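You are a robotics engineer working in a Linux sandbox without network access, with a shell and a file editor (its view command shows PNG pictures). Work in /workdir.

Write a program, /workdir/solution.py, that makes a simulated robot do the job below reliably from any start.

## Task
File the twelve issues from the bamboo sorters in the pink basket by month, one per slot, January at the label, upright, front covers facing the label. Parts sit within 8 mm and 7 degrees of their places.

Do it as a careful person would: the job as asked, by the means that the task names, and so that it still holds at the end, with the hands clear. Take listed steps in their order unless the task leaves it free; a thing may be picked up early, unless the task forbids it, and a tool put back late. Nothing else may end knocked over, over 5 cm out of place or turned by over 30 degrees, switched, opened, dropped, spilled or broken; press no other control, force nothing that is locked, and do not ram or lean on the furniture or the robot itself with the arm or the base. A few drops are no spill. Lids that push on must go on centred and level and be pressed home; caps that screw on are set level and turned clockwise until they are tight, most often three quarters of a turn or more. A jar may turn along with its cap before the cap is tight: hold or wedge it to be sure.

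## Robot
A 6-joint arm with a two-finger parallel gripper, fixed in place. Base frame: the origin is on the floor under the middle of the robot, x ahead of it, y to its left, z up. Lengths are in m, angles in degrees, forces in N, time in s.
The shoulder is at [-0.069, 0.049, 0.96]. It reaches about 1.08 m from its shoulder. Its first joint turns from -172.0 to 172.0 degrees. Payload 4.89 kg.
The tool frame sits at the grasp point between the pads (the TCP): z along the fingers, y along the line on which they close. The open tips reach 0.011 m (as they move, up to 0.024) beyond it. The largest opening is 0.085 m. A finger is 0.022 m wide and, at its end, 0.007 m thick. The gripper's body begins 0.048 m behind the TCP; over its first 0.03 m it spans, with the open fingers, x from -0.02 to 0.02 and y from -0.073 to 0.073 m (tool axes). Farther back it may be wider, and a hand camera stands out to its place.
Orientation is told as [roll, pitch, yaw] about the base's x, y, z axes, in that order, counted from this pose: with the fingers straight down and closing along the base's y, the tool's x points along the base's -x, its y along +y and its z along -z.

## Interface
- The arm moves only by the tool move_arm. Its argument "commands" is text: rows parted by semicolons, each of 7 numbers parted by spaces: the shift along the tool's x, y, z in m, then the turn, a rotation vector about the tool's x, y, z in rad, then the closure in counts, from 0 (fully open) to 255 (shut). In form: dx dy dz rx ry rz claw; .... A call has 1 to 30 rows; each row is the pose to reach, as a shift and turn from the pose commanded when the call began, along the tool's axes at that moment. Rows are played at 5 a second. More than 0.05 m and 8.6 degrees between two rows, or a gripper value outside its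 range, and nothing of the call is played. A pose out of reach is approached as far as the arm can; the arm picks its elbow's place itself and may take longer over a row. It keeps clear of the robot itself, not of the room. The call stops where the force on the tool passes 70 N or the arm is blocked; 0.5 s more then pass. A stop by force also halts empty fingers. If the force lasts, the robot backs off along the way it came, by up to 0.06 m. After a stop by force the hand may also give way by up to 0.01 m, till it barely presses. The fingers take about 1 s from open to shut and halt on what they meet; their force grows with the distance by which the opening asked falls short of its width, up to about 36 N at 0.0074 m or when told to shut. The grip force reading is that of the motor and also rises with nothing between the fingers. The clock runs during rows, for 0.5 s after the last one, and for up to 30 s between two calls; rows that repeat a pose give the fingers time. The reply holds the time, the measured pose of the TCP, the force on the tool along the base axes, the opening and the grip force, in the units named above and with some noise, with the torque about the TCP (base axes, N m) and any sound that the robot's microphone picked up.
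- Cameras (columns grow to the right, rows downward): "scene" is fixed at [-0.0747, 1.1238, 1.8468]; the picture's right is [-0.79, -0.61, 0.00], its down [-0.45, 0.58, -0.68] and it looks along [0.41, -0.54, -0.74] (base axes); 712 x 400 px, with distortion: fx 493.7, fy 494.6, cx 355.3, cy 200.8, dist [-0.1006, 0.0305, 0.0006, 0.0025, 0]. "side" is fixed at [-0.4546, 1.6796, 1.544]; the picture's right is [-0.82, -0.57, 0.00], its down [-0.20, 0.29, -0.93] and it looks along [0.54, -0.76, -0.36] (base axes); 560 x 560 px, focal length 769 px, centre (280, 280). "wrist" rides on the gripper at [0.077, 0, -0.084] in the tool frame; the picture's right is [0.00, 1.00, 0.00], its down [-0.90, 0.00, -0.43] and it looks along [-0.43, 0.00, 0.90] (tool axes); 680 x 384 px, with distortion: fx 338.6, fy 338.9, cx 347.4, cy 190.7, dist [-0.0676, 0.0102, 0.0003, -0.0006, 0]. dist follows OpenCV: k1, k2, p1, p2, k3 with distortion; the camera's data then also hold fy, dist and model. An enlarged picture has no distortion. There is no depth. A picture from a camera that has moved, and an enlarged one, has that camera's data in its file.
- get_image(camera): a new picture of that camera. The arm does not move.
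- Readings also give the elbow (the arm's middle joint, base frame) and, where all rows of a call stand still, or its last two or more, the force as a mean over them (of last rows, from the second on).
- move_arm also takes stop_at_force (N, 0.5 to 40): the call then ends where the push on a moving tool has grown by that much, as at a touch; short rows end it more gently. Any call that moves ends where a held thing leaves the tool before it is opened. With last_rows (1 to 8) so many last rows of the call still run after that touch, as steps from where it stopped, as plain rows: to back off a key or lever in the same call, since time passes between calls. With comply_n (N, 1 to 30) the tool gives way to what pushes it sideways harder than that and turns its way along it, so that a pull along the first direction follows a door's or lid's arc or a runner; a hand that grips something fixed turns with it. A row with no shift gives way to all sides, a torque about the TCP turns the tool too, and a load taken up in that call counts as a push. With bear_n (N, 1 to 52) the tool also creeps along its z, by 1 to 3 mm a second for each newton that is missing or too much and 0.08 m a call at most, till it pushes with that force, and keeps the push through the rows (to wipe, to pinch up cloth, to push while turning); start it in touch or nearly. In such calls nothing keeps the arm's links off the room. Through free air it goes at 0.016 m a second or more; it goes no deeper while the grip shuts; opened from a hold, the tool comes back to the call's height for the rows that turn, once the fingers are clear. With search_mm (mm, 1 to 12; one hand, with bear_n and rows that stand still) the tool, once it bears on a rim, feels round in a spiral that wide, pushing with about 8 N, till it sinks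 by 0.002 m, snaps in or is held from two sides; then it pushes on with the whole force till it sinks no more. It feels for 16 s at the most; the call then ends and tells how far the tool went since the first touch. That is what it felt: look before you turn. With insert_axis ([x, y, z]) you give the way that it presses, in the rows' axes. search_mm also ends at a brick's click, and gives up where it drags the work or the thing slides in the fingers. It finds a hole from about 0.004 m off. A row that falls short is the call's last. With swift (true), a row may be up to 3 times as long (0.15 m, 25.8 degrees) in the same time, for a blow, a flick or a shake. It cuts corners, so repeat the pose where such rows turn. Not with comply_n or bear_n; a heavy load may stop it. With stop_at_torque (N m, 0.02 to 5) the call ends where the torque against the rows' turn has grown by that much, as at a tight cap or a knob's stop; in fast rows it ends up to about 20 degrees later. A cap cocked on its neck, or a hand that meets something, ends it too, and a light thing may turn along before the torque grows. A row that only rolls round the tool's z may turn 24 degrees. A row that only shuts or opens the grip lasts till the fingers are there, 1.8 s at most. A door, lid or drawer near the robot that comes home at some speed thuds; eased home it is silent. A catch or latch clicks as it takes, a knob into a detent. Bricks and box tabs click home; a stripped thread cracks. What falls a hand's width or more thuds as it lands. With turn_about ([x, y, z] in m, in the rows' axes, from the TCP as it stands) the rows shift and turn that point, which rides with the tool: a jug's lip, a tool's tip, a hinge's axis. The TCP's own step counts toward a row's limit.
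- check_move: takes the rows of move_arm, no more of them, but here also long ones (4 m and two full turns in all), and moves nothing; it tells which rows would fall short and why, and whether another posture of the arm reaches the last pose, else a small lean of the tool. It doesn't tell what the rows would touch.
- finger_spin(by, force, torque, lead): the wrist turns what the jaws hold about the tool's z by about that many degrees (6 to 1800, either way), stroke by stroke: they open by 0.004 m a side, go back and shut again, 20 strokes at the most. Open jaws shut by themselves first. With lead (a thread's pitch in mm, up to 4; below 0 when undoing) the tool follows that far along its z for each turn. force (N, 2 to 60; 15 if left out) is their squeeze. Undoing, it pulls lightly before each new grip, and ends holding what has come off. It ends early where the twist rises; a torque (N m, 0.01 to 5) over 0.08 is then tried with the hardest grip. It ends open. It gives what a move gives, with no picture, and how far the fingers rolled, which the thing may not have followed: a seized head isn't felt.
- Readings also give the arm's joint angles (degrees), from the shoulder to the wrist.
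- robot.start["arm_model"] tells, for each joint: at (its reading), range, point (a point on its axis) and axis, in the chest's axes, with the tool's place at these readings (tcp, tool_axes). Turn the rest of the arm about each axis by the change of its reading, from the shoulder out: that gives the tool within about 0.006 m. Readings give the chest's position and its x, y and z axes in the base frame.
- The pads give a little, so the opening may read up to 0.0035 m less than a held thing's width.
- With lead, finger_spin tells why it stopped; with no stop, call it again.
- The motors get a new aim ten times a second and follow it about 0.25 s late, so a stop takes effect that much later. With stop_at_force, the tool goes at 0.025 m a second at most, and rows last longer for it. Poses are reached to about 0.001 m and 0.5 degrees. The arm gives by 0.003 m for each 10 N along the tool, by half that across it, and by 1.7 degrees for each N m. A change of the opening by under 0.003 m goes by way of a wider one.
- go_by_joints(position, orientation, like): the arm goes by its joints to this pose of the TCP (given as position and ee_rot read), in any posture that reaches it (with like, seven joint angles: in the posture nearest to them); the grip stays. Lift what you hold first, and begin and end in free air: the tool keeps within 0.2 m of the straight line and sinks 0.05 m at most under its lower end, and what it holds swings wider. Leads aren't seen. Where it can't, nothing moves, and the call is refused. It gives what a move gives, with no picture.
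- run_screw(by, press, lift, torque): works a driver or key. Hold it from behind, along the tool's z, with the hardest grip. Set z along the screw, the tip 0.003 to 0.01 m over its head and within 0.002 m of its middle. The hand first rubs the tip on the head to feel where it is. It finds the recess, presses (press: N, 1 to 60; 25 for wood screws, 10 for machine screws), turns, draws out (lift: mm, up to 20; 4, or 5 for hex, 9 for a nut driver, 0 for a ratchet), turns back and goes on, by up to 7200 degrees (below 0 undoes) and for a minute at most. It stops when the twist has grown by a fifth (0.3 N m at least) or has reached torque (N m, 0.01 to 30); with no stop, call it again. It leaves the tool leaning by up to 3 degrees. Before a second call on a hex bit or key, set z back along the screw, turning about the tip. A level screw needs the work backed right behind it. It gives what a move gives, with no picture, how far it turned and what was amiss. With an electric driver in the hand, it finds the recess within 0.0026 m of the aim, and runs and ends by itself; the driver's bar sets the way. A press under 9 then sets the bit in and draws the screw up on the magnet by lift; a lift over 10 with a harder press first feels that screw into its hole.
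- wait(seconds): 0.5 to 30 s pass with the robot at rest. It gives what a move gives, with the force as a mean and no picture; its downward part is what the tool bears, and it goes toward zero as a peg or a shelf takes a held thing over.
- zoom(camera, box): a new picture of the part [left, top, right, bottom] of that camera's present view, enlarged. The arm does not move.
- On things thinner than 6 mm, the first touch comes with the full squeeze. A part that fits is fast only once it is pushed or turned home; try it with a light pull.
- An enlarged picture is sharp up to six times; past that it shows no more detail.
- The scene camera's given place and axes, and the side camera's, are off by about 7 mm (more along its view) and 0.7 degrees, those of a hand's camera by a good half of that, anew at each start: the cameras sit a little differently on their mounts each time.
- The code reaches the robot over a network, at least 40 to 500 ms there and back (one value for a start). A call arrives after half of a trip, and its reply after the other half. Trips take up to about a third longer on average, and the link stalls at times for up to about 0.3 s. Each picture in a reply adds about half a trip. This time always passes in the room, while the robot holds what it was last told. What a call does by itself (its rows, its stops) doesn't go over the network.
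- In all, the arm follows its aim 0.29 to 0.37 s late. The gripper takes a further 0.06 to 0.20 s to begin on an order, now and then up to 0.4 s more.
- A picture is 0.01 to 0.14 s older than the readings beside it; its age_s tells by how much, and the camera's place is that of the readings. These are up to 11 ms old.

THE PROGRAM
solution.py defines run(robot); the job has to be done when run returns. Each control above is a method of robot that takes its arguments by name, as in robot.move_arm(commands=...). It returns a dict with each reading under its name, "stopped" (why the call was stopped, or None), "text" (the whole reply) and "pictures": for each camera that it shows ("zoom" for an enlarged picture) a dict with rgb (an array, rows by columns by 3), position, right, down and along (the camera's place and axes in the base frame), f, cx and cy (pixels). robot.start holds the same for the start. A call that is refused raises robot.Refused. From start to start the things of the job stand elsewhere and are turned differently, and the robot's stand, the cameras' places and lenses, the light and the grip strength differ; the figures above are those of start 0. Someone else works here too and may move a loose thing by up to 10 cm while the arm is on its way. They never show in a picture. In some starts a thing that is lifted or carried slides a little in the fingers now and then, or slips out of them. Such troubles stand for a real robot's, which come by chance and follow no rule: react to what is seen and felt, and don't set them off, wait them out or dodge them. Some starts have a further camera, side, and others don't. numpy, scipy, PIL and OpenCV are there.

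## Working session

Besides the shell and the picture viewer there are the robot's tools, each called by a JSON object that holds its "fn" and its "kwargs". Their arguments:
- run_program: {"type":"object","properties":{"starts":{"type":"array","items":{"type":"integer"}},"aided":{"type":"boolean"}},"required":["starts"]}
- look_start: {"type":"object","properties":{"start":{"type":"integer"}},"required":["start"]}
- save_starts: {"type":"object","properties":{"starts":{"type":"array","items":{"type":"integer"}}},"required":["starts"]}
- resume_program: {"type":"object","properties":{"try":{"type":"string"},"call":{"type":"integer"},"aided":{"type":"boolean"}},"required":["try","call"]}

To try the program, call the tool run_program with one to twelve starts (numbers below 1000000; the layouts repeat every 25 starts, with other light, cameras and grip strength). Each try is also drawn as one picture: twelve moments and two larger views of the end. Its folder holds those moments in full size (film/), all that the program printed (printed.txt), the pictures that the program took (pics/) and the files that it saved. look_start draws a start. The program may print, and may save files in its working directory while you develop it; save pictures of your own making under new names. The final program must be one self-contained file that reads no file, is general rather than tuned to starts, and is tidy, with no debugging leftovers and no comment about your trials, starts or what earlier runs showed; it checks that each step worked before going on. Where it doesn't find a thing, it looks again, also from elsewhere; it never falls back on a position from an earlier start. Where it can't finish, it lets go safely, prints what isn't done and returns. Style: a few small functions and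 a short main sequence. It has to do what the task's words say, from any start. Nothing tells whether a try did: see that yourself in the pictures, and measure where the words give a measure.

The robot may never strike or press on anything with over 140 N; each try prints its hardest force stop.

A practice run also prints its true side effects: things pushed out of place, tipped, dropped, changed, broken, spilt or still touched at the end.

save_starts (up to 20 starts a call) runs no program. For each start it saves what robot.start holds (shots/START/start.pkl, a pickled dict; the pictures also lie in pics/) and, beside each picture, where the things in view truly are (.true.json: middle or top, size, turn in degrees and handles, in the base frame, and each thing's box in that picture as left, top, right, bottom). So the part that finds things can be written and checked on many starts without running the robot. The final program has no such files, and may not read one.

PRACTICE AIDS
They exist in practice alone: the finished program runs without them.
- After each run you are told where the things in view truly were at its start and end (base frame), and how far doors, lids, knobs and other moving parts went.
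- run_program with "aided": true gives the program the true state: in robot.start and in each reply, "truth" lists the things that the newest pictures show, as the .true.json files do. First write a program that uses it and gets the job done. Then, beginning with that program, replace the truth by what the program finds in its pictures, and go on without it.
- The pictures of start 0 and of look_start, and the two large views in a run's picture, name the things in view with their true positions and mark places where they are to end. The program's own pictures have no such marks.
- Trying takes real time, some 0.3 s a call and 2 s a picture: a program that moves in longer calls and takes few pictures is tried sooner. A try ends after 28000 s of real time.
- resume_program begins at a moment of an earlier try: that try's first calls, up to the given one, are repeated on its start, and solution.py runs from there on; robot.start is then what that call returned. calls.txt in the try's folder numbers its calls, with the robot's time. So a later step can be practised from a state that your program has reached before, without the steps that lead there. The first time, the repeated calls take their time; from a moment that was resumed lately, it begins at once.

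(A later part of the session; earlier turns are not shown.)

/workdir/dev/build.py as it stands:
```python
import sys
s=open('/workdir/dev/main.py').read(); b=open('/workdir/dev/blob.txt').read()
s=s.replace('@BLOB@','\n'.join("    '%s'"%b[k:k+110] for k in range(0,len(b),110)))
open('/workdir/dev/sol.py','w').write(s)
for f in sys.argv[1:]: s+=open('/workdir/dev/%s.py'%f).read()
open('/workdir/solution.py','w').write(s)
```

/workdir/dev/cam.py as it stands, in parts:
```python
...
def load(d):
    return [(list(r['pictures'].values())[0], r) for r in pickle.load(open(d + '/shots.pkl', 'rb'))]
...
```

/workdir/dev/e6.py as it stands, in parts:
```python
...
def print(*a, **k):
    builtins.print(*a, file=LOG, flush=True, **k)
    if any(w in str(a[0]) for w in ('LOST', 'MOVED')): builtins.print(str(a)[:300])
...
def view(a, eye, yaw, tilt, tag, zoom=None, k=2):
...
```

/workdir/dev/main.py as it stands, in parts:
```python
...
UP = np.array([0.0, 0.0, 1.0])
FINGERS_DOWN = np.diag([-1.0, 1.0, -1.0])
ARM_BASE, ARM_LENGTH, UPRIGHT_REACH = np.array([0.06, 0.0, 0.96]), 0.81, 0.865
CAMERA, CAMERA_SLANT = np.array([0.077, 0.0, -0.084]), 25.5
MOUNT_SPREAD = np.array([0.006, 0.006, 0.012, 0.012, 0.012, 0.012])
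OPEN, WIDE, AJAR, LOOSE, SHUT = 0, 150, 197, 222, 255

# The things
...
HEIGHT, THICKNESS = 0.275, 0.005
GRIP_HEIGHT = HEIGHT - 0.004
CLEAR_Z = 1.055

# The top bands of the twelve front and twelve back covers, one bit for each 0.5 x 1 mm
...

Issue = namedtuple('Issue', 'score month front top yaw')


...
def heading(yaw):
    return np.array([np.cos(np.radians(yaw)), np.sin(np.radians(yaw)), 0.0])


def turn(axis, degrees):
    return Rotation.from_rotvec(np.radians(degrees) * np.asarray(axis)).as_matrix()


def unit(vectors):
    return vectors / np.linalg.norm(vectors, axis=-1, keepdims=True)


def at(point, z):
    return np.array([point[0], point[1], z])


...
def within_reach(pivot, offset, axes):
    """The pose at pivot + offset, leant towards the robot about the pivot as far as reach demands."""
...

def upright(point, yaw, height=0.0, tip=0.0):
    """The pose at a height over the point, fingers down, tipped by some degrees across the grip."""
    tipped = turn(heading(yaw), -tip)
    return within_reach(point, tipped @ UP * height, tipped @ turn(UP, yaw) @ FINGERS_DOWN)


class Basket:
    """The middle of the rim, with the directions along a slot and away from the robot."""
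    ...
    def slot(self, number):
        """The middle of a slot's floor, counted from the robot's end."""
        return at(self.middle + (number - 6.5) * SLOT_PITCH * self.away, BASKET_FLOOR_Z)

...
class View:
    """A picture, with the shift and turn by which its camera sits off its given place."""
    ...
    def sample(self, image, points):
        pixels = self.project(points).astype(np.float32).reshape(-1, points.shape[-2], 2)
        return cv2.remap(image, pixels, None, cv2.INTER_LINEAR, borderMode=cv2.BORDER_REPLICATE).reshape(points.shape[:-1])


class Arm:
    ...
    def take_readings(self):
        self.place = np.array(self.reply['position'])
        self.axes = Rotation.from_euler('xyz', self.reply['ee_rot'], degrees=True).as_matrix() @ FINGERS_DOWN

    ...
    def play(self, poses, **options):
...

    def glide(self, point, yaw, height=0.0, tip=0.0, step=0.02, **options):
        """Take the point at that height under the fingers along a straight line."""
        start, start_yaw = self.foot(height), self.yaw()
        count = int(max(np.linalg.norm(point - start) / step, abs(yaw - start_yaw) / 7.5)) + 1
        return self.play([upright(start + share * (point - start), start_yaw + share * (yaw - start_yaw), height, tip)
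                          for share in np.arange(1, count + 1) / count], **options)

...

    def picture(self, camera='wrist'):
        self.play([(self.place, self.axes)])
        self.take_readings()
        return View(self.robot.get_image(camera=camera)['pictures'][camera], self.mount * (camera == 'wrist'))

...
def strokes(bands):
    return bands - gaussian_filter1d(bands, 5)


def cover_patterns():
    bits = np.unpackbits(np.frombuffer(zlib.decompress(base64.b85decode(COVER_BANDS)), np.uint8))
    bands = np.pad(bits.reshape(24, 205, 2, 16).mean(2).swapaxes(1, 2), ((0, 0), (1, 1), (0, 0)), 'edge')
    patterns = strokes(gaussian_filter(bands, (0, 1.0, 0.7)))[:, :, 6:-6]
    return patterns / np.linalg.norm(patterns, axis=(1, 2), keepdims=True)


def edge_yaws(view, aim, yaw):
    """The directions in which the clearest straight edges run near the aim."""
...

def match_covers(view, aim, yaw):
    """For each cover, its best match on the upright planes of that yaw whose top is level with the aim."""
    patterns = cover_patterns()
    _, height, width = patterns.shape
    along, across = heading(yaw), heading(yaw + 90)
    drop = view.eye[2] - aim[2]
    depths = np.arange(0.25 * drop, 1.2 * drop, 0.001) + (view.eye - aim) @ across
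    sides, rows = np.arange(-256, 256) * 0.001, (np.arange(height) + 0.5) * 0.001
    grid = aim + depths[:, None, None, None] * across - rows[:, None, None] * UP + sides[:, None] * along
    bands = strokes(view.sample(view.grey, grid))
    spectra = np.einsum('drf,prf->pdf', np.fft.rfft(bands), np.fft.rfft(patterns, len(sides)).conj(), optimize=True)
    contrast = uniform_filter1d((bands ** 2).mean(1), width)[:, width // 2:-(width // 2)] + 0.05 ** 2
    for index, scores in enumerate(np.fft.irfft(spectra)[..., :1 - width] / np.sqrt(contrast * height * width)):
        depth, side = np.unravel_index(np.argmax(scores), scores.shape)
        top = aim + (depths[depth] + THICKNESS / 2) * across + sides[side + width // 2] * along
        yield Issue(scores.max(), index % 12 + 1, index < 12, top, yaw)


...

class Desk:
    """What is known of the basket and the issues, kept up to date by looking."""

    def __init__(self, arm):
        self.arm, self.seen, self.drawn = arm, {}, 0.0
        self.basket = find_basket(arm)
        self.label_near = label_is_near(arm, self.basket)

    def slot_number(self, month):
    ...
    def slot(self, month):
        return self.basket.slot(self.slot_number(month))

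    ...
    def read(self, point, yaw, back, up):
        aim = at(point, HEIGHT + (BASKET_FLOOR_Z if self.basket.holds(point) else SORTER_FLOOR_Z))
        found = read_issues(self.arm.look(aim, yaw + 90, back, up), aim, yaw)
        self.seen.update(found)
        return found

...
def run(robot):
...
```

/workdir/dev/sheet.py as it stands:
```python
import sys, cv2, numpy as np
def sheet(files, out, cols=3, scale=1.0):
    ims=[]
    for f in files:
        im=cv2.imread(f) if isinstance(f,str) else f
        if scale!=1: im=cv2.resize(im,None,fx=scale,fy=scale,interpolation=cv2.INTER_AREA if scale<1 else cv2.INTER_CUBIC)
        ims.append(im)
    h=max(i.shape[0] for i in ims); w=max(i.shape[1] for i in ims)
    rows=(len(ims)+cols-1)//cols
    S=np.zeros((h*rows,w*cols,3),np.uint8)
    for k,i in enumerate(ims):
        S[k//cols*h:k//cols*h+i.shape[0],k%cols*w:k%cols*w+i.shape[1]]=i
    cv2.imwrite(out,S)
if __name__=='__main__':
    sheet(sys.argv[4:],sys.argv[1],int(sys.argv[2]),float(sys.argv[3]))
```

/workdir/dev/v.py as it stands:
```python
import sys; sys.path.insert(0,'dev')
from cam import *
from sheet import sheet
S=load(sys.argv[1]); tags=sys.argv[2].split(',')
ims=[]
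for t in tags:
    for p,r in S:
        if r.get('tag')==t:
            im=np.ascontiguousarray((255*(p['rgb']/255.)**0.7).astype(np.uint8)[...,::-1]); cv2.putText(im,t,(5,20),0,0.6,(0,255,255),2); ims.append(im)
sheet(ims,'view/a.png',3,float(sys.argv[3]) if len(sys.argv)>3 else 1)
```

View /workdir/start0/pics/000_scene.png

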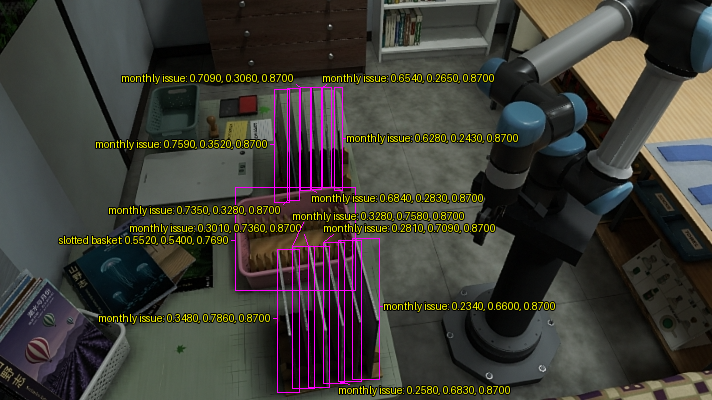

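```bash
cd /workdir && ls runs/010_start9 | head -20; grep -v '^   read\|^   basket' runs/010_start9/log.txt | head -70 | cut -c1-220
```

```text
calls.txt
film
film.png
log.txt
pics
printed.txt
shots.pkl
solution.py
calibrated 285 err u 0.9 v 0.9 yaw -0.2 [-5.3 -2.3  4.9  9.7  7.7  2.6]
label near True
month 12 t64 f 0.82 | vs centre u 4.7 v 0.9 yaw -0.7 z 0.870
   STOP 41 103.7 lower put_in_slot stopped in row 6: the force on the tool changed by as much as was asked; th [0.6868, 0.5702, 1.0112] [0.7, 1.9, -2.3] 0.0052
month 12 t111 f 0.74 IN u 2.7 v 0.0 yaw -0.5 ok | vs centre u -1.1 v 0.6 yaw -0.7 z 0.867
month 11 t118 b 0.90 | vs centre u -1.8 v 0.6 yaw -0.2 z 0.870
   STOP 55 133.5 pick_up g stopped in row 11: the held thing left the tool; the commanded pose is now  [0.3978, 0.6593, 1.1643] [0.5, 0.1, -1.2] 0.0
   PICK FAILED 55 [0.398 0.659 1.164] 0.0
month 11 t144 b 0.80 | vs centre u 2.2 v -0.3 yaw 0.3 z 0.869
month 11 t193 f 0.81 IN u 5.1 v 0.0 yaw -0.5 ok | vs centre u 3.7 v -0.1 yaw -0.6 z 0.867
month 10 t200 f 0.85 | vs centre u 4.7 v -0.0 yaw -0.7 z 0.870
   STOP 92 228.0 lower put_in_slot stopped in row 5: the held thing left the tool; the commanded pose is now t [0.6297, 0.5195, 1.2555] [-0.8, -1.3, 0.9] 0.0
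   NOTE 92 ['heard: thud']
   PUT FAILED 92 [0.661 0.547 0.988] 0.0
MISSING 10
month 9 t362 f 0.81 | vs centre u -1.5 v 0.6 yaw -0.6 z 0.870
   STOP 137 370.3 pick_up g stopped in row 2: the force on the tool changed by as much as was asked; th [0.4482, 0.706, 1.0252] [0.6, 0.7, 0.6] 0.0187
   PICK FAILED 137 [0.448 0.706 1.025] 0.0187
month 9 t376 f 0.79 | vs centre u -2.1 v 0.6 yaw -0.6 z 0.870
   STOP 144 386.3 pick_up g stopped in row 1: the force on the tool changed by as much as was asked; th [0.4473, 0.7061, 1.025] [0.2, 1.0, 1.1] 0.0194
   PICK FAILED 144 [0.447 0.706 1.025] 0.0194
month 9 t392 f 0.77 | vs centre u -1.7 v 1.0 yaw -0.1 z 0.870
   STOP 150 400.4 pick_up g stopped in row 2: the force on the tool changed by as much as was asked; th [0.4466, 0.7058, 1.0303] [-0.1, -0.3, 1.2] 0.0197
   PICK FAILED 150 [0.447 0.706 1.03 ] 0.0197
month 9 t406 f 0.77 | vs centre u -1.8 v 0.2 yaw -0.6 z 0.870
   STOP 157 415.9 pick_up g stopped in row 1: the force on the tool changed by as much as was asked; th [0.4488, 0.7046, 1.0253] [0.1, -0.4, 1.7] 0.0191
   PICK FAILED 157 [0.449 0.705 1.025] 0.0191
month 9 t421 f 0.80 | vs centre u -2.1 v 0.6 yaw -0.6 z 0.870
   STOP 164 430.8 pick_up g stopped in row 2: the force on the tool changed by as much as was asked; th [0.448, 0.7054, 1.025] [0.4, 0.2, 1.9] 0.0195
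   PICK FAILED 164 [0.448 0.705 1.025] 0.0195
month 9 t436 f 0.79 | vs centre u -1.9 v 0.9 yaw -0.6 z 0.870
   STOP 170 445.9 pick_up g stopped in row 2: the force on the tool changed by as much as was asked; th [0.4462, 0.7058, 1.0306] [0.0, 0.1, 1.4] 0.0194
   PICK FAILED 170 [0.446 0.706 1.031] 0.0194
month 9 t451 f 0.80 | vs centre u -1.4 v 0.9 yaw -0.6 z 0.870
   STOP 176 460.2 pick_up g stopped in row 2: the force on the tool changed by as much as was asked; th [0.4495, 0.7058, 1.0252] [-0.1, -0.1, -0.3] 0.0191
   PICK FAILED 176 [0.45  0.706 1.025] 0.0191
month 8 t466 f 0.78 | vs centre u 4.7 v -0.9 yaw -1.1 z 0.870
   STOP 191 502.0 lower put_in_slot stopped in row 4: the force on the tool changed by as much as was asked; th [0.6291, 0.5172, 1.0601] [1.5, 1.3, 0.3] 0.0077
   NOTE 192 ['out of reach, approached as far as the arm can: row 8 (row 8: joint 3 at its end (1 is at the shoulder); short by 0.011 m and 0.0 degrees)']
   STOP 198 522.8 lower put_in_slot stopped in row 4: the force on the tool changed by as much as was asked; th [0.6335, 0.5211, 1.0616] [2.1, 2.1, 0.4] 0.0078
   NOTE 199 ['out of reach, approached as far as the arm can: row 11 (row 11: joint 3 at its end (1 is at the shoulder); short by 0.011 m and 0.0 degrees)']
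   STOP 205 544.5 lower put_in_slot stopped in row 4: the force on the tool changed by as much as was asked; th [0.6283, 0.5139, 1.0604] [2.5, 1.7, -0.3] 0.0079
   NOTE 206 ['out of reach, approached as far as the arm can: row 6 (row 6: joint 3 at its end (1 is at the shoulder); short by 0.008 m and 0.0 degrees)']
   PUT FAILED 206 [0.64  0.525 1.055] 0.0049
   STOP 208 555.6 lower file_issue stopped in row 6: the force on the tool changed by as much as was asked; th [0.8299, 0.3434, 1.0607] [-2.8, -4.4, -0.3] 0.0053
   NOTE 210 ['heard: thud']
month 8 t603 f 0.76 | vs centre u -4.4 v -0.0 yaw -0.7 z 0.869
   STOP 230 610.1 pick_up g stopped in row 2: the force on the tool changed by as much as was asked; th [0.841, 0.2454, 1.0309] [1.2, 0.5, 1.4] 0.0191
   PICK FAILED 230 [0.841 0.245 1.031] 0.0191
month 8 t615 f 0.70 | vs centre u -4.4 v -0.7 yaw -0.7 z 0.869
   STOP 236 622.9 pick_up g stopped in row 2: the force on the tool changed by as much as was asked; th [0.8398, 0.2487, 1.0303] [-0.1, 0.3, -0.3] 0.0191
   PICK FAILED 236 [0.84  0.249 1.03 ] 0.0191
month 8 t628 f 0.76 | vs centre u -4.8 v -0.5 yaw -0.7 z 0.869
   STOP 242 636.9 pick_up g stopped in row 2: the force on the tool changed by as much as was asked; th [0.8401, 0.2479, 1.0308] [-0.2, 0.4, 2.0] 0.0189
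   PICK FAILED 242 [0.84  0.248 1.031] 0.0189
month 8 t642 f 0.66 | vs centre u -3.8 v 0.4 yaw -0.7 z 0.869
   STOP 248 650.1 pick_up g stopped in row 2: the force on the tool changed by as much as was asked; th [0.842, 0.248, 1.0306] [-0.4, 0.5, 1.1] 0.0196
   PICK FAILED 248 [0.842 0.248 1.031] 0.0196
month 8 t655 f 0.75 | vs centre u -4.2 v -0.5 yaw -0.7 z 0.869
   STOP 254 663.0 pick_up g stopped in row 2: the force on the tool changed by as much as was asked; th [0.8409, 0.2487, 1.0306] [0.4, -0.2, 0.9] 0.019
   PICK FAILED 254 [0.841 0.249 1.031] 0.019
month 8 t668 f 0.71 | vs centre u -4.9 v -0.2 yaw -0.7 z 0.869
   STOP 260 677.9 pick_up g stopped in row 2: the force on the tool changed by as much as was asked; th [0.8391, 0.2464, 1.031] [-0.7, 0.4, 0.5] 0.0197
   PICK FAILED 260 [0.839 0.246 1.031] 0.0197
month 7 t684 f 0.82 | vs centre u -1.8 v -0.0 yaw -0.2 z 0.870
   STOP 275 718.3 lower put_in_slot stopped in row 4: the force on the tool changed by as much as was asked; th [0.6138, 0.5022, 1.0561] [1.9, 0.6, 0.6] 0.0097
   PUT FAILED 275 [0.63  0.515 0.786] 0.0097
MISSING 7
month 6 t839 b 0.88 | vs centre u 5.6 v -0.5 yaw -0.7 z 0.869
   STOP 320 846.8 pick_up g stopped in row 2: the force on the tool changed by as much as was asked; th [0.7909, 0.2794, 1.0309] [-0.4, -0.8, 0.8] 0.019
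```

```bash
cd /workdir && grep -v '^   read\|^   basket' runs/010_start27/log.txt | cut -c1-220 | head -100
```

```text
calibrated 340 err u 1.1 v 0.1 yaw 0.3 [-2.7 -1.9 -0.9 -5.6  5.3  0.1]
label near True
month 12 t63 f 0.82 | vs centre u 4.2 v -0.4 yaw 0.3 z 0.870
   STOP 41 104.4 lower put_in_slot stopped in row 6: the force on the tool changed by as much as was asked; th [0.6202, 0.5896, 1.0071] [-0.3, 0.5, -0.2] 0.0049
month 12 t112 f 0.79 IN u 1.4 v -1.0 yaw -0.5 ok | vs centre u 1.5 v -1.4 yaw -0.2 z 0.866
month 11 t121 b 0.85 | vs centre u -2.3 v -1.0 yaw 0.3 z 0.870
month 11 t170 f 0.79 IN u 0.2 v 2.0 yaw -0.5 ok | vs centre u 0.9 v -0.9 yaw -0.2 z 0.866
month 10 t179 f 0.84 | vs centre u 3.9 v -1.0 yaw 0.3 z 0.870
month 10 t228 f 0.78 IN u 0.1 v 1.0 yaw 0.0 ok | vs centre u 0.9 v -0.6 yaw 0.3 z 0.866
month 9 t235 f 0.78 | vs centre u -1.8 v -1.2 yaw 0.3 z 0.870
month 9 t282 f 0.81 IN u 0.5 v 1.0 yaw 0.0 ok | vs centre u 1.7 v -0.5 yaw 0.3 z 0.866
month 8 t290 f 0.80 | vs centre u 4.9 v -1.5 yaw -0.2 z 0.870
   STOP 115 305.3 pick_up g stopped in row 9: the held thing left the tool; the commanded pose is now t [0.7874, 0.3444, 1.1341] [-0.2, -0.4, -0.8] 0.0
   PICK FAILED 115 [0.787 0.344 1.134] 0.0
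month 8 t316 f 0.76 | vs centre u 7.0 v -1.5 yaw -0.2 z 0.869
month 8 t367 f 0.79 IN u 5.9 v 4.0 yaw 0.0 ok | vs centre u 3.5 v -0.2 yaw 0.2 z 0.867
month 7 t375 f 0.80 | vs centre u -2.6 v -0.4 yaw 0.3 z 0.870
month 7 t422 f 0.84 IN u 6.0 v -1.0 yaw 0.0 ok | vs centre u 3.5 v -0.8 yaw 0.3 z 0.867
month 6 t430 b 0.87 | vs centre u 1.3 v -1.4 yaw 0.3 z 0.869
   STOP 173 469.9 lower put_in_slot stopped in row 6: the force on the tool changed by as much as was asked; th [0.528, 0.5039, 1.0125] [-0.2, 1.5, 0.3] 0.0048
month 6 t479 f 0.78 IN u 0.5 v -4.0 yaw 0.0 ok | vs centre u 0.8 v -1.1 yaw 0.3 z 0.866
month 5 t487 f 0.81 | vs centre u -1.7 v -0.4 yaw 0.3 z 0.870
month 5 t533 f 0.80 IN u 5.5 v -2.0 yaw 0.0 ok | vs centre u 3.5 v -0.7 yaw 0.3 z 0.867
month 4 t541 b 0.85 | vs centre u -2.2 v -1.4 yaw 0.3 z 0.870
   STOP 207 557.1 pick_up g stopped in row 14: the held thing left the tool; the commanded pose is now  [0.3301, 0.6945, 1.229] [-0.8, -0.5, 0.4] 0.0005
   PICK FAILED 207 [0.33  0.694 1.229] 0.0005
month 4 t569 b 0.91 | vs centre u -3.8 v -1.0 yaw 0.3 z 0.869
   STOP 224 597.5 lower put_in_slot stopped in row 4: the held thing left the tool; the commanded pose is now t [0.4994, 0.4748, 1.2724] [-0.4, -0.6, 0.0] 0.0001
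   NOTE 224 ['heard: thud']
   PUT FAILED 224 [0.5   0.474 1.001] 0.0001
month 4 t610 f 0.85 IN u 8.6 v -6.6 yaw 0.0 OFF | vs centre u 5.6 v -0.2 yaw 0.3 z 0.866
   STOP 234 619.1 pick_up g stopped in row 1: the force on the tool changed by as much as was asked; th [0.5013, 0.4861, 1.0223] [0.3, 0.1, 0.6] 0.0191
   PICK FAILED 234 [0.501 0.486 1.022] 0.0191
month 4 t625 f 0.78 IN u 7.9 v -6.8 yaw 0.0 OFF | vs centre u 4.9 v -0.4 yaw 0.3 z 0.866
   STOP 240 633.0 pick_up g stopped in row 2: the force on the tool changed by as much as was asked; th [0.5012, 0.488, 1.0281] [1.4, -0.7, 0.8] 0.0192
   PICK FAILED 240 [0.501 0.488 1.028] 0.0192
month 4 t639 f 0.81 IN u 7.6 v -6.3 yaw 0.0 OFF | vs centre u 4.6 v 0.2 yaw 0.3 z 0.866
   STOP 247 648.7 pick_up g stopped in row 1: the force on the tool changed by as much as was asked; th [0.5018, 0.4878, 1.0225] [1.0, 0.2, 0.7] 0.0197
   PICK FAILED 247 [0.502 0.488 1.022] 0.0197
month 4 t654 f 0.84 IN u 8.5 v -6.7 yaw 0.0 OFF | vs centre u 5.5 v -0.2 yaw 0.3 z 0.866
   STOP 254 664.2 pick_up g stopped in row 1: the force on the tool changed by as much as was asked; th [0.5029, 0.4877, 1.0223] [0.6, 0.3, 1.3] 0.0196
   PICK FAILED 254 [0.503 0.488 1.022] 0.0196
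month 4 t670 f 0.86 IN u 8.1 v -6.4 yaw 0.0 OFF | vs centre u 5.1 v 0.0 yaw 0.3 z 0.866
   STOP 260 678.1 pick_up g stopped in row 2: the force on the tool changed by as much as was asked; th [0.5032, 0.4861, 1.0224] [-0.2, 0.7, 0.4] 0.0192
   PICK FAILED 260 [0.503 0.486 1.022] 0.0192
month 3 t684 f 0.70 | vs centre u 0.8 v -1.3 yaw -0.2 z 0.869
   STOP 269 696.0 pick_up g stopped in row 7: the held thing left the tool; the commanded pose is now t [0.7662, 0.3174, 1.1016] [-1.1, -0.8, 1.1] 0.0
   PICK FAILED 269 [0.766 0.317 1.102] 0.0
month 3 t709 f 0.83 | vs centre u 5.4 v -1.6 yaw -0.2 z 0.869
month 3 t758 f 0.82 IN u -0.6 v 4.0 yaw 0.0 ok | vs centre u 1.1 v -0.8 yaw 0.3 z 0.866
month 2 t766 f 0.80 | vs centre u -1.9 v -1.6 yaw 0.3 z 0.870
month 2 t813 f 0.78 IN u 8.3 v 3.0 yaw 0.0 ok | vs centre u 4.8 v 0.1 yaw 0.3 z 0.866
month 1 t827 f 0.62 | vs centre u -0.4 v -0.1 yaw -1.7 z 0.869
month 1 t876 f 0.84 IN u 7.1 v 3.0 yaw 0.0 ok | vs centre u 4.0 v -0.8 yaw 0.2 z 0.866
month 4 t908 f 0.85 IN u 8.2 v -8.0 yaw 0.0 OFF | vs centre u 4.1 v -0.9 yaw 0.2 z 0.866
   STOP 354 918.7 pick_up g stopped in row 1: the force on the tool changed by as much as was asked; th [0.5009, 0.4878, 1.0219] [0.4, -0.7, 0.4] 0.0187
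   PICK FAILED 354 [0.501 0.488 1.022] 0.0187
month 4 t924 f 0.82 IN u 8.6 v -8.2 yaw 0.0 OFF | vs centre u 4.5 v -1.1 yaw 0.2 z 0.866
   STOP 360 932.5 pick_up g stopped in row 2: the force on the tool changed by as much as was asked; th [0.5023, 0.4854, 1.0223] [0.1, 0.4, 1.9] 0.0196
   PICK FAILED 360 [0.502 0.485 1.022] 0.0196
month 4 t938 f 0.80 IN u 8.7 v -8.5 yaw 0.0 OFF | vs centre u 4.7 v -1.4 yaw 0.2 z 0.866
   STOP 367 946.8 pick_up g stopped in row 1: the force on the tool changed by as much as was asked; th [0.5001, 0.4877, 1.0221] [-0.5, 0.6, 0.7] 0.0193
   PICK FAILED 367 [0.5   0.488 1.022] 0.0193
month 4 t952 f 0.79 IN u 9.0 v -8.2 yaw 0.0 OFF | vs centre u 4.9 v -1.1 yaw 0.2 z 0.866
   STOP 374 961.2 pick_up g stopped in row 1: the force on the tool changed by as much as was asked; th [0.504, 0.4878, 1.0223] [0.4, -0.4, 0.0] 0.0193
   PICK FAILED 374 [0.504 0.488 1.022] 0.0193
month 4 t967 f 0.84 IN u 8.7 v -8.0 yaw 0.0 OFF | vs centre u 4.7 v -0.9 yaw 0.2 z 0.866
   STOP 380 974.8 pick_up g stopped in row 2: the force on the tool changed by as much as was asked; th [0.501, 0.4863, 1.0275] [-0.2, -0.7, 0.7] 0.0196
   PICK FAILED 380 [0.501 0.486 1.028] 0.0196
month 4 t980 f 0.81 IN u 8.2 v -7.6 yaw 0.0 OFF | vs centre u 4.1 v -0.5 yaw 0.2 z 0.866
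   STOP 386 988.0 pick_up g stopped in row 2: the force on the tool changed by as much as was asked; th [0.5004, 0.4865, 1.0275] [-0.1, -0.7, 3.1] 0.0193
   PICK FAILED 386 [0.5   0.486 1.028] 0.0193
month 4 t994 f 0.86 IN u 8.5 v -7.6 yaw 0.0 OFF | vs centre u 4.4 v -0.5 yaw 0.2 z 0.866
   STOP 393 1003.0 pick_up g stopped in row 1: the force on the tool changed by as much as was asked; th [0.5014, 0.4877, 1.0223] [1.0, -0.3, 1.2] 0.0192
   PICK FAILED 393 [0.501 0.488 1.022] 0.0192
month 4 t1031 f 0.80 IN u 7.9 v -8.0 yaw 0.0 OFF | vs centre u 4.2 v -1.1 yaw 0.2 z 0.866
   STOP 411 1039.5 pick_up g stopped in row 2: the force on the tool changed by as much as was asked; th [0.503, 0.486, 1.0221] [0.3, -0.3, 0.9] 0.0194
   PICK FAILED 411 [0.503 0.486 1.022] 0.0194
month 4 t1045 f 0.88 IN u 7.9 v -7.8 yaw 0.0 OFF | vs centre u 4.3 v -0.8 yaw 0.2 z 0.866
   STOP 417 1053.3 pick_up g stopped in row 2: the force on the tool changed by as much as was asked; th [0.5004, 0.4883, 1.0221] [-0.1, -0.3, 0.8] 0.0196
   PICK FAILED 417 [0.5   0.488 1.022] 0.0196
month 4 t1059 f 0.79 IN u 7.9 v -7.2 yaw 0.0 OFF | vs centre u 4.2 v -0.3 yaw 0.2 z 0.866
   STOP 423 1068.3 pick_up g stopped in row 2: the force on the tool changed by as much as was asked; th [0.5022, 0.4882, 1.0223] [-0.4, 0.6, 0.4] 0.0195
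   PICK FAILED 423 [0.502 0.488 1.022] 0.0195
month 4 t1074 f 0.82 IN u 7.9 v -7.9 yaw 0.0 OFF | vs centre u 4.2 v -1.0 yaw 0.2 z 0.866
   STOP 432 1087.5 pick_up g stopped in row 7: the held thing left the tool; the commanded pose is now t [0.4946, 0.4788, 1.0963] [-0.9, -0.2, 1.4] 0.0002
   PICK FAILED 432 [0.495 0.479 1.096] 0.0002
month 4 t1099 f 0.84 IN u 1.0 v -8.4 yaw 0.0 OFF | vs centre u 1.6 v -1.6 yaw 0.2 z 0.866
   STOP 450 1134.3 lower put_in_slot stopped in row 6: the force on the tool changed by as much as was asked; th [0.5017, 0.4748, 1.0019] [0.3, -1.1, 0.4] 0.0047
month 4 t1142 f 0.87 IN u 0.6 v 3.0 yaw 0.0 ok | vs centre u 1.0 v -1.0 yaw 0.3 z 0.866
END [{'name': 'slotted basket', 'centre': [0.54, 0.514, 0.769], 'size': [0.271, 0.313, 0.098], 'yaw': -46.0, 'tilt': 0, 'foot_top_z': [0.72, 0.818]}, {'name': 'monthly issue', 'centre': [0.549, 0.524, 0.867], 'size': [0.
```

```bash
cd /workdir && grep -H "held thing left" runs/010_*/log.txt | sed 's/stopped in row/row/; s/the held thing left the tool; the commanded pose is now t\?//' | cut -c1-170; grep -c "IN u" runs/010_*/log.txt; head -60 runs/010_start7/calls.txt | cut -c1-110 | tail -32
```

```text
runs/010_start26/log.txt:   STOP 79 210.8 pick_up g row 9:  [0.3544, 0.6997, 1.123] [-0.6, 0.3, -0.2] 0.0
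runs/010_start26/log.txt:   STOP 111 302.2 pick_up g row 8:  [0.7211, 0.254, 1.1085] [-0.2, 0.4, -1.7] 0.0
runs/010_start26/log.txt:   STOP 183 508.4 pick_up g row 16:  [0.3095, 0.6528, 1.257] [-0.3, 0.6, -1.9] 0.0002
runs/010_start26/log.txt:   STOP 315 887.6 pick_up g row 7:  [0.7437, 0.2847, 1.0997] [0.7, -0.6, -1.7] 0.0
runs/010_start27/log.txt:   STOP 115 305.3 pick_up g row 9:  [0.7874, 0.3444, 1.1341] [-0.2, -0.4, -0.8] 0.0
runs/010_start27/log.txt:   STOP 207 557.1 pick_up g row 14:  [0.3301, 0.6945, 1.229] [-0.8, -0.5, 0.4] 0.0005
runs/010_start27/log.txt:   STOP 224 597.5 lower put_in_slot row 4:  [0.4994, 0.4748, 1.2724] [-0.4, -0.6, 0.0] 0.0001
runs/010_start27/log.txt:   STOP 269 696.0 pick_up g row 7:  [0.7662, 0.3174, 1.1016] [-1.1, -0.8, 1.1] 0.0
runs/010_start27/log.txt:   STOP 432 1087.5 pick_up g row 7:  [0.4946, 0.4788, 1.0963] [-0.9, -0.2, 1.4] 0.0002
runs/010_start30/log.txt:   STOP 269 723.4 pick_up g row 11:  [0.1833, 0.6818, 1.1723] [-0.2, 0.4, -0.2] 0.0
runs/010_start9/log.txt:   STOP 55 133.5 pick_up g row 11:  [0.3978, 0.6593, 1.1643] [0.5, 0.1, -1.2] 0.0
runs/010_start9/log.txt:   STOP 92 228.0 lower put_in_slot row 5:  [0.6297, 0.5195, 1.2555] [-0.8, -1.3, 0.9] 0.0
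runs/010_start9/log.txt:   STOP 399 1044.5 pick_up g row 8:  [0.4689, 0.7265, 1.1007] [-0.3, 0.6, -1.6] 0.0001
runs/010_start9/log.txt:   STOP 1107 3100.3 pick_up g row 9:  [0.7616, 0.2679, 1.1238] [1.1, 0.3, -1.5] 0.0002
runs/010_start9/log.txt:   STOP 1466 4140.1 pick_up g row 7:  [0.4728, 0.7247, 1.0998] [0.6, -1.2, 1.3] 0.0
runs/010_start9/log.txt:   STOP 2623 7713.3 lower file_issue row 2:  [0.3703, 0.631, 1.3004] [0.3, -1.0, 0.7] 0.0001
runs/010_start26/log.txt:12
runs/010_start27/log.txt:29
runs/010_start29/log.txt:12
runs/010_start30/log.txt:14
runs/010_start7/log.txt:12
runs/010_start9/log.txt:2
29 65.3 s move_arm
30 65.5 s get_image
31 72.7 s move_arm
32 74.4 s move_arm
33 76.1 s move_arm
34 77.6 s move_arm
35 81.8 s move_arm
36 86.3 s move_arm
37 87.2 s move_arm
38 87.4 s get_image
39 90.2 s move_arm
40 100.1 s move_arm
41 105.4 s move_arm
42 106.3 s move_arm
43 107.5 s move_arm
44 108.8 s move_arm
45 112.0 s move_arm
46 112.9 s move_arm
47 113.1 s get_image
48 120.6 s move_arm
49 122.4 s move_arm
50 122.5 s get_image
51 128.5 s move_arm
52 130.5 s move_arm
53 132.1 s move_arm
54 133.4 s move_arm
55 137.6 s move_arm
56 143.4 s move_arm
57 144.3 s move_arm
58 144.5 s get_image
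59 146.8 s move_arm
60 156.7 s move_arm
```

```bash
cd /workdir && python3 dev/v.py runs/010_start9 96,99,102,105,90,141 0.8; ls runs/010_start9/film | head -20
```

```text
00_0s.png
01_126s.png
02_360s.png
03_873s.png
04_1342s.png
05_2054s.png
06_3290s.png
07_4050s.png
08_4988s.png
09_6132s.png
10_7539s.png
11_8508s.png
```

View /workdir/view/a.png

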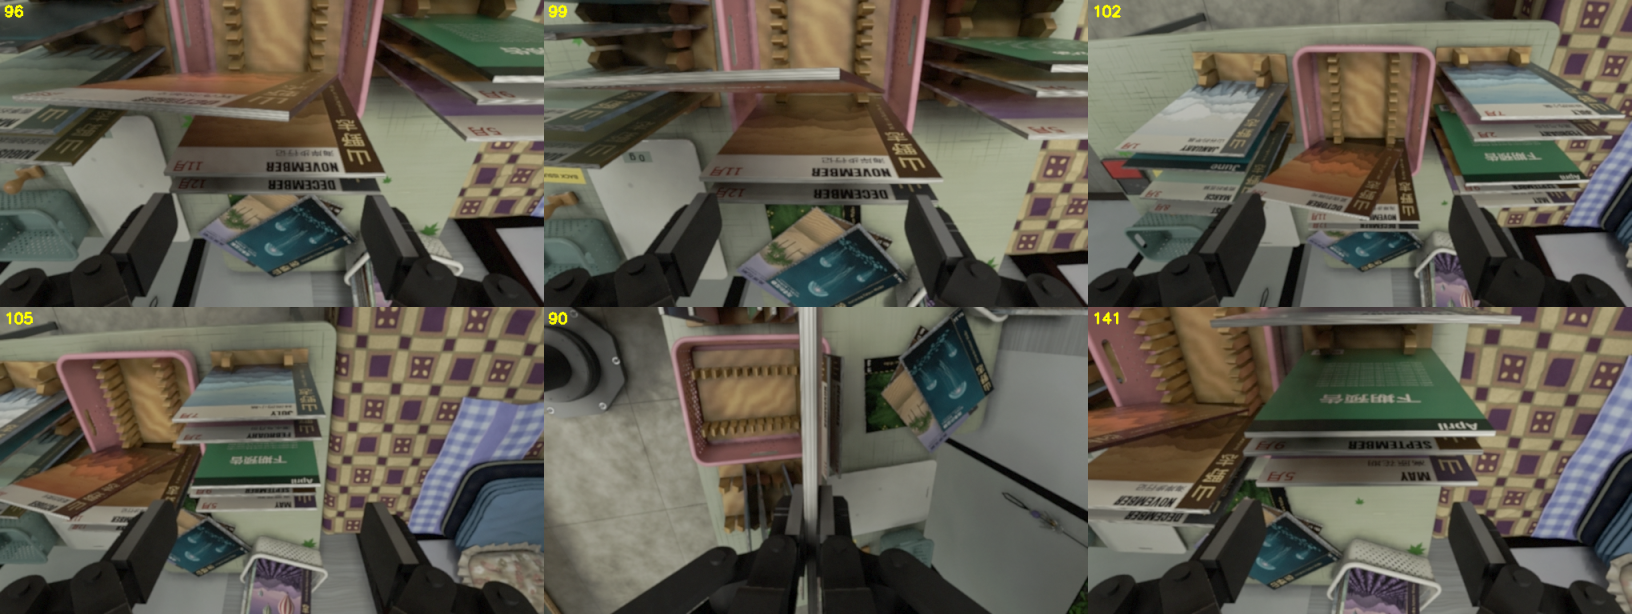

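```bash
cd /workdir && cp dev/main.py dev/main_v1.py && python3 - <<'EOF'
s=open('dev/main.py').read()
def rep(a,b):
    global s
    assert s.count(a)==1,(s.count(a),a)
    s=s.replace(a,b)
rep("ARM_BASE, ARM_LENGTH, UPRIGHT_REACH = np.array([0.06, 0.0, 0.96]), 0.81, 0.865\n",
    "ARM_BASE, ARM_LENGTH = np.array([0.06, 0.0, 0.96]), 0.81\nUPRIGHT_REACH_LOW, UPRIGHT_REACH_HIGH = 0.865, 0.70\n")
rep("OPEN, WIDE, AJAR, LOOSE, SHUT = 0, 150, 197, 222, 255\n","OPEN, WIDE, AJAR, LOOSE, SHUT = 0, 150, 213, 225, 255\nFINGER_ROOM = 0.0225\n")
rep("CLEAR_Z = 1.055\n","CLEAR_Z, HOVER_Z = 1.055, 0.84\n")
rep("'score month front top yaw'","'score month front top yaw roll'")
rep('''def upright(point, yaw, height=0.0, tip=0.0):
    """The pose at a height over the point, fingers down, tipped by some degrees across the grip."""
    tipped = turn(heading(yaw), -tip)
    return within_reach(point, tipped @ UP * height, tipped @ turn(UP, yaw) @ FINGERS_DOWN)
''','''def upright(point, yaw, height=0.0, tip=0.0, roll=0.0):
    """The pose at a height over the point, fingers down, tipped across the grip and rolled along it."""
    axes = Rotation.from_euler('yxz', [roll, -tip, yaw], degrees=True).as_matrix()
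    return within_reach(point, axes @ UP * height, axes @ FINGERS_DOWN)
''')
rep('''    def glide(self, point, yaw, height=0.0, tip=0.0, step=0.02, **options):''','''    def glide(self, point, yaw, height=0.0, tip=0.0, roll=0.0, step=0.02, **options):''')
rep("start_yaw + share * (yaw - start_yaw), height, tip)","start_yaw + share * (yaw - start_yaw), height, tip, roll)")
rep('''    def picture(self, camera='wrist'):
        self.play([(self.place, self.axes)])
        self.take_readings()
''','''    def settle(self):
        self.play([(self.place, self.axes)])
        self.take_readings()

    def picture(self, camera='wrist'):
        self.settle()
''')
a=s.index("def match_covers"); b=s.index("class Desk")
s=s[:a]+'''def match_covers(view, aim, edge, yaw):
    """For each cover, its best match on the upright planes of that yaw, below an edge level with the aim.

    The edge is the direction in which the top seems to run. If it differs from the yaw, the cover is rolled.
    """
    patterns = cover_patterns()
    _, height, width = patterns.shape
    across, drop = heading(yaw + 90), view.eye[2] - aim[2]
    tops = aim + (np.arange(0.25 * drop, 1.2 * drop, 0.001) + (view.eye - aim) @ across)[:, None] * across
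    along = unit(np.cross(np.cross(tops - view.eye, heading(edge)), across))
    along *= np.sign(along @ heading(yaw))[:, None]
    sides, rows = np.arange(-256, 256)[:, None] * 0.001, (np.arange(height)[:, None, None] + 0.5) * 0.001
    grid = tops[:, None, None] + rows * np.cross(across, along)[:, None, None] + sides * along[:, None, None]
    bands = strokes(view.sample(view.grey, grid))
    spectra = np.einsum('drf,prf->pdf', np.fft.rfft(bands), np.fft.rfft(patterns, len(sides)).conj(), optimize=True)
    contrast = uniform_filter1d((bands ** 2).mean(1), width)[:, width // 2:-(width // 2)] + 0.05 ** 2
    for index, scores in enumerate(np.fft.irfft(spectra)[..., :1 - width] / np.sqrt(contrast * height * width)):
        depth, side = np.unravel_index(np.argmax(scores), scores.shape)
        top = tops[depth] + THICKNESS / 2 * across + sides[side + width // 2] * along[depth]
        yield Issue(scores.max(), index % 12 + 1, index < 12, top, yaw, -np.degrees(np.arcsin(along[depth, 2])))


def read_issues(view, aim, yaw):
    """The upright issues that can be read in the picture, by month. Of rival readings the better one stands."""
    found = {}
    matches = [issue for edge in edge_yaws(view, aim, yaw) for issue in match_covers(view, aim, edge, edge)]
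    for issue in sorted(matches, key=lambda match: -match.score):
        rivals = [other for other in found.values() if np.linalg.norm(issue.top - other.top) < 0.15
                  and abs((issue.top - other.top) @ heading(other.yaw + 90)) < 0.007]
        if issue.score > LEGIBLE and issue.month not in found and not rivals:
            found[issue.month] = issue
    return found


def read_fallen(view, aim, yaw, month, span):
    """The best match for one issue that may stand rolled, and higher or lower than the aim."""
    matches = [issue for edge in edge_yaws(view, aim, yaw) for rise in np.linspace(-span, span, 25)
               for issue in match_covers(view, aim + rise * UP, edge, yaw) if issue.month == month]
    return max(matches, key=lambda match: match.score)


'''+s[b:]
rep("\nIssue = namedtuple","LEGIBLE = 0.6\n\nIssue = namedtuple")
open('dev/main.py','w').write(s)
EOF
python3 dev/build.py shim && cat > dev/t11.py <<'EOF'
import sys,time; sys.path.insert(0,'dev')
from cam import load
from sol import *
S={r['tag']:(p,r) for p,r in load('runs/010_start9')}
for tag in ('96','102','105'):
    p,r=S[tag]; v=View(p,r['mount']); point,yaw,back,up=r['read']; b=Basket(*r['basket'])
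    aim=at(point,1.004); print(tag,back,{m:(round(i.score,2),round(i.roll,1)) for m,i in read_issues(v,aim,yaw).items()})
    aim=at(point,1.035); print('  edges',edge_yaws(v,aim,b.yaw)-b.yaw)
    t=time.time(); i=read_fallen(v,aim,b.yaw,10,0.045); d=i.top-b.slot(10)
    print('  ',i,(d@b.away).round(4),(d@b.along).round(4),time.time()-t)
EOF
python3 dev/t11.py; python3 - <<'EOF'
import sys; sys.path.insert(0,'/workdir/dev')
from cam import load
S={r['tag']:(p,r) for p,r in load('/workdir/runs/010_start9')}
print([t for t in S['102'][1]['truth'] if t['name']=='monthly issue' and t['tilt']>3])
EOF
```

```text
96 0.125 {12: (np.float64(0.81), np.float64(-0.0)), 11: (np.float64(0.8), np.float64(-0.0))}
  edges [ -0.5   9.  -13. ]
   Issue(score=np.float64(0.4086300843502179), month=10, front=True, top=array([0.71945174, 0.38618117, 1.03100084]), yaw=np.float64(-47.145525043631615), roll=np.float64(1.4503755957009834)) -0.0711 0.1583 36.0662305355072
102 0.22 {11: (np.float64(0.62), np.float64(-0.0))}
  edges [ 0.  -6.5  7.5]
   Issue(score=np.float64(0.4399975066756117), month=10, front=True, top=array([0.68479542, 0.56865958, 1.00125   ]), yaw=np.float64(-47.145525043631615), roll=np.float64(-0.0)) 0.0276 0.001 130.3955578804016
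105 0.22 {7: (np.float64(0.82), np.float64(0.0)), 5: (np.float64(0.79), np.float64(0.0)), 2: (np.float64(0.79), np.float64(0.0)), 4: (np.float64(0.73), np.float64(0.0)), 9: (np.float64(0.72), np.float64(0.0))}
  edges [  1.5 -15.   18. ]
   Issue(score=np.float64(0.4115773246617821), month=10, front=True, top=array([0.47342924, 0.73406162, 1.00217217]), yaw=np.float64(-47.145525043631615), roll=np.float64(-1.4678473950992161)) -0.0148 -0.264 108.72415661811829
[{'name': 'monthly issue', 'centre': [0.672, 0.49, 0.925], 'size': [0.205, 0.005, 0.275], 'yaw': -43.0, 'tilt': 21, 'foot_top_z': [0.768, 1.082]}]
```

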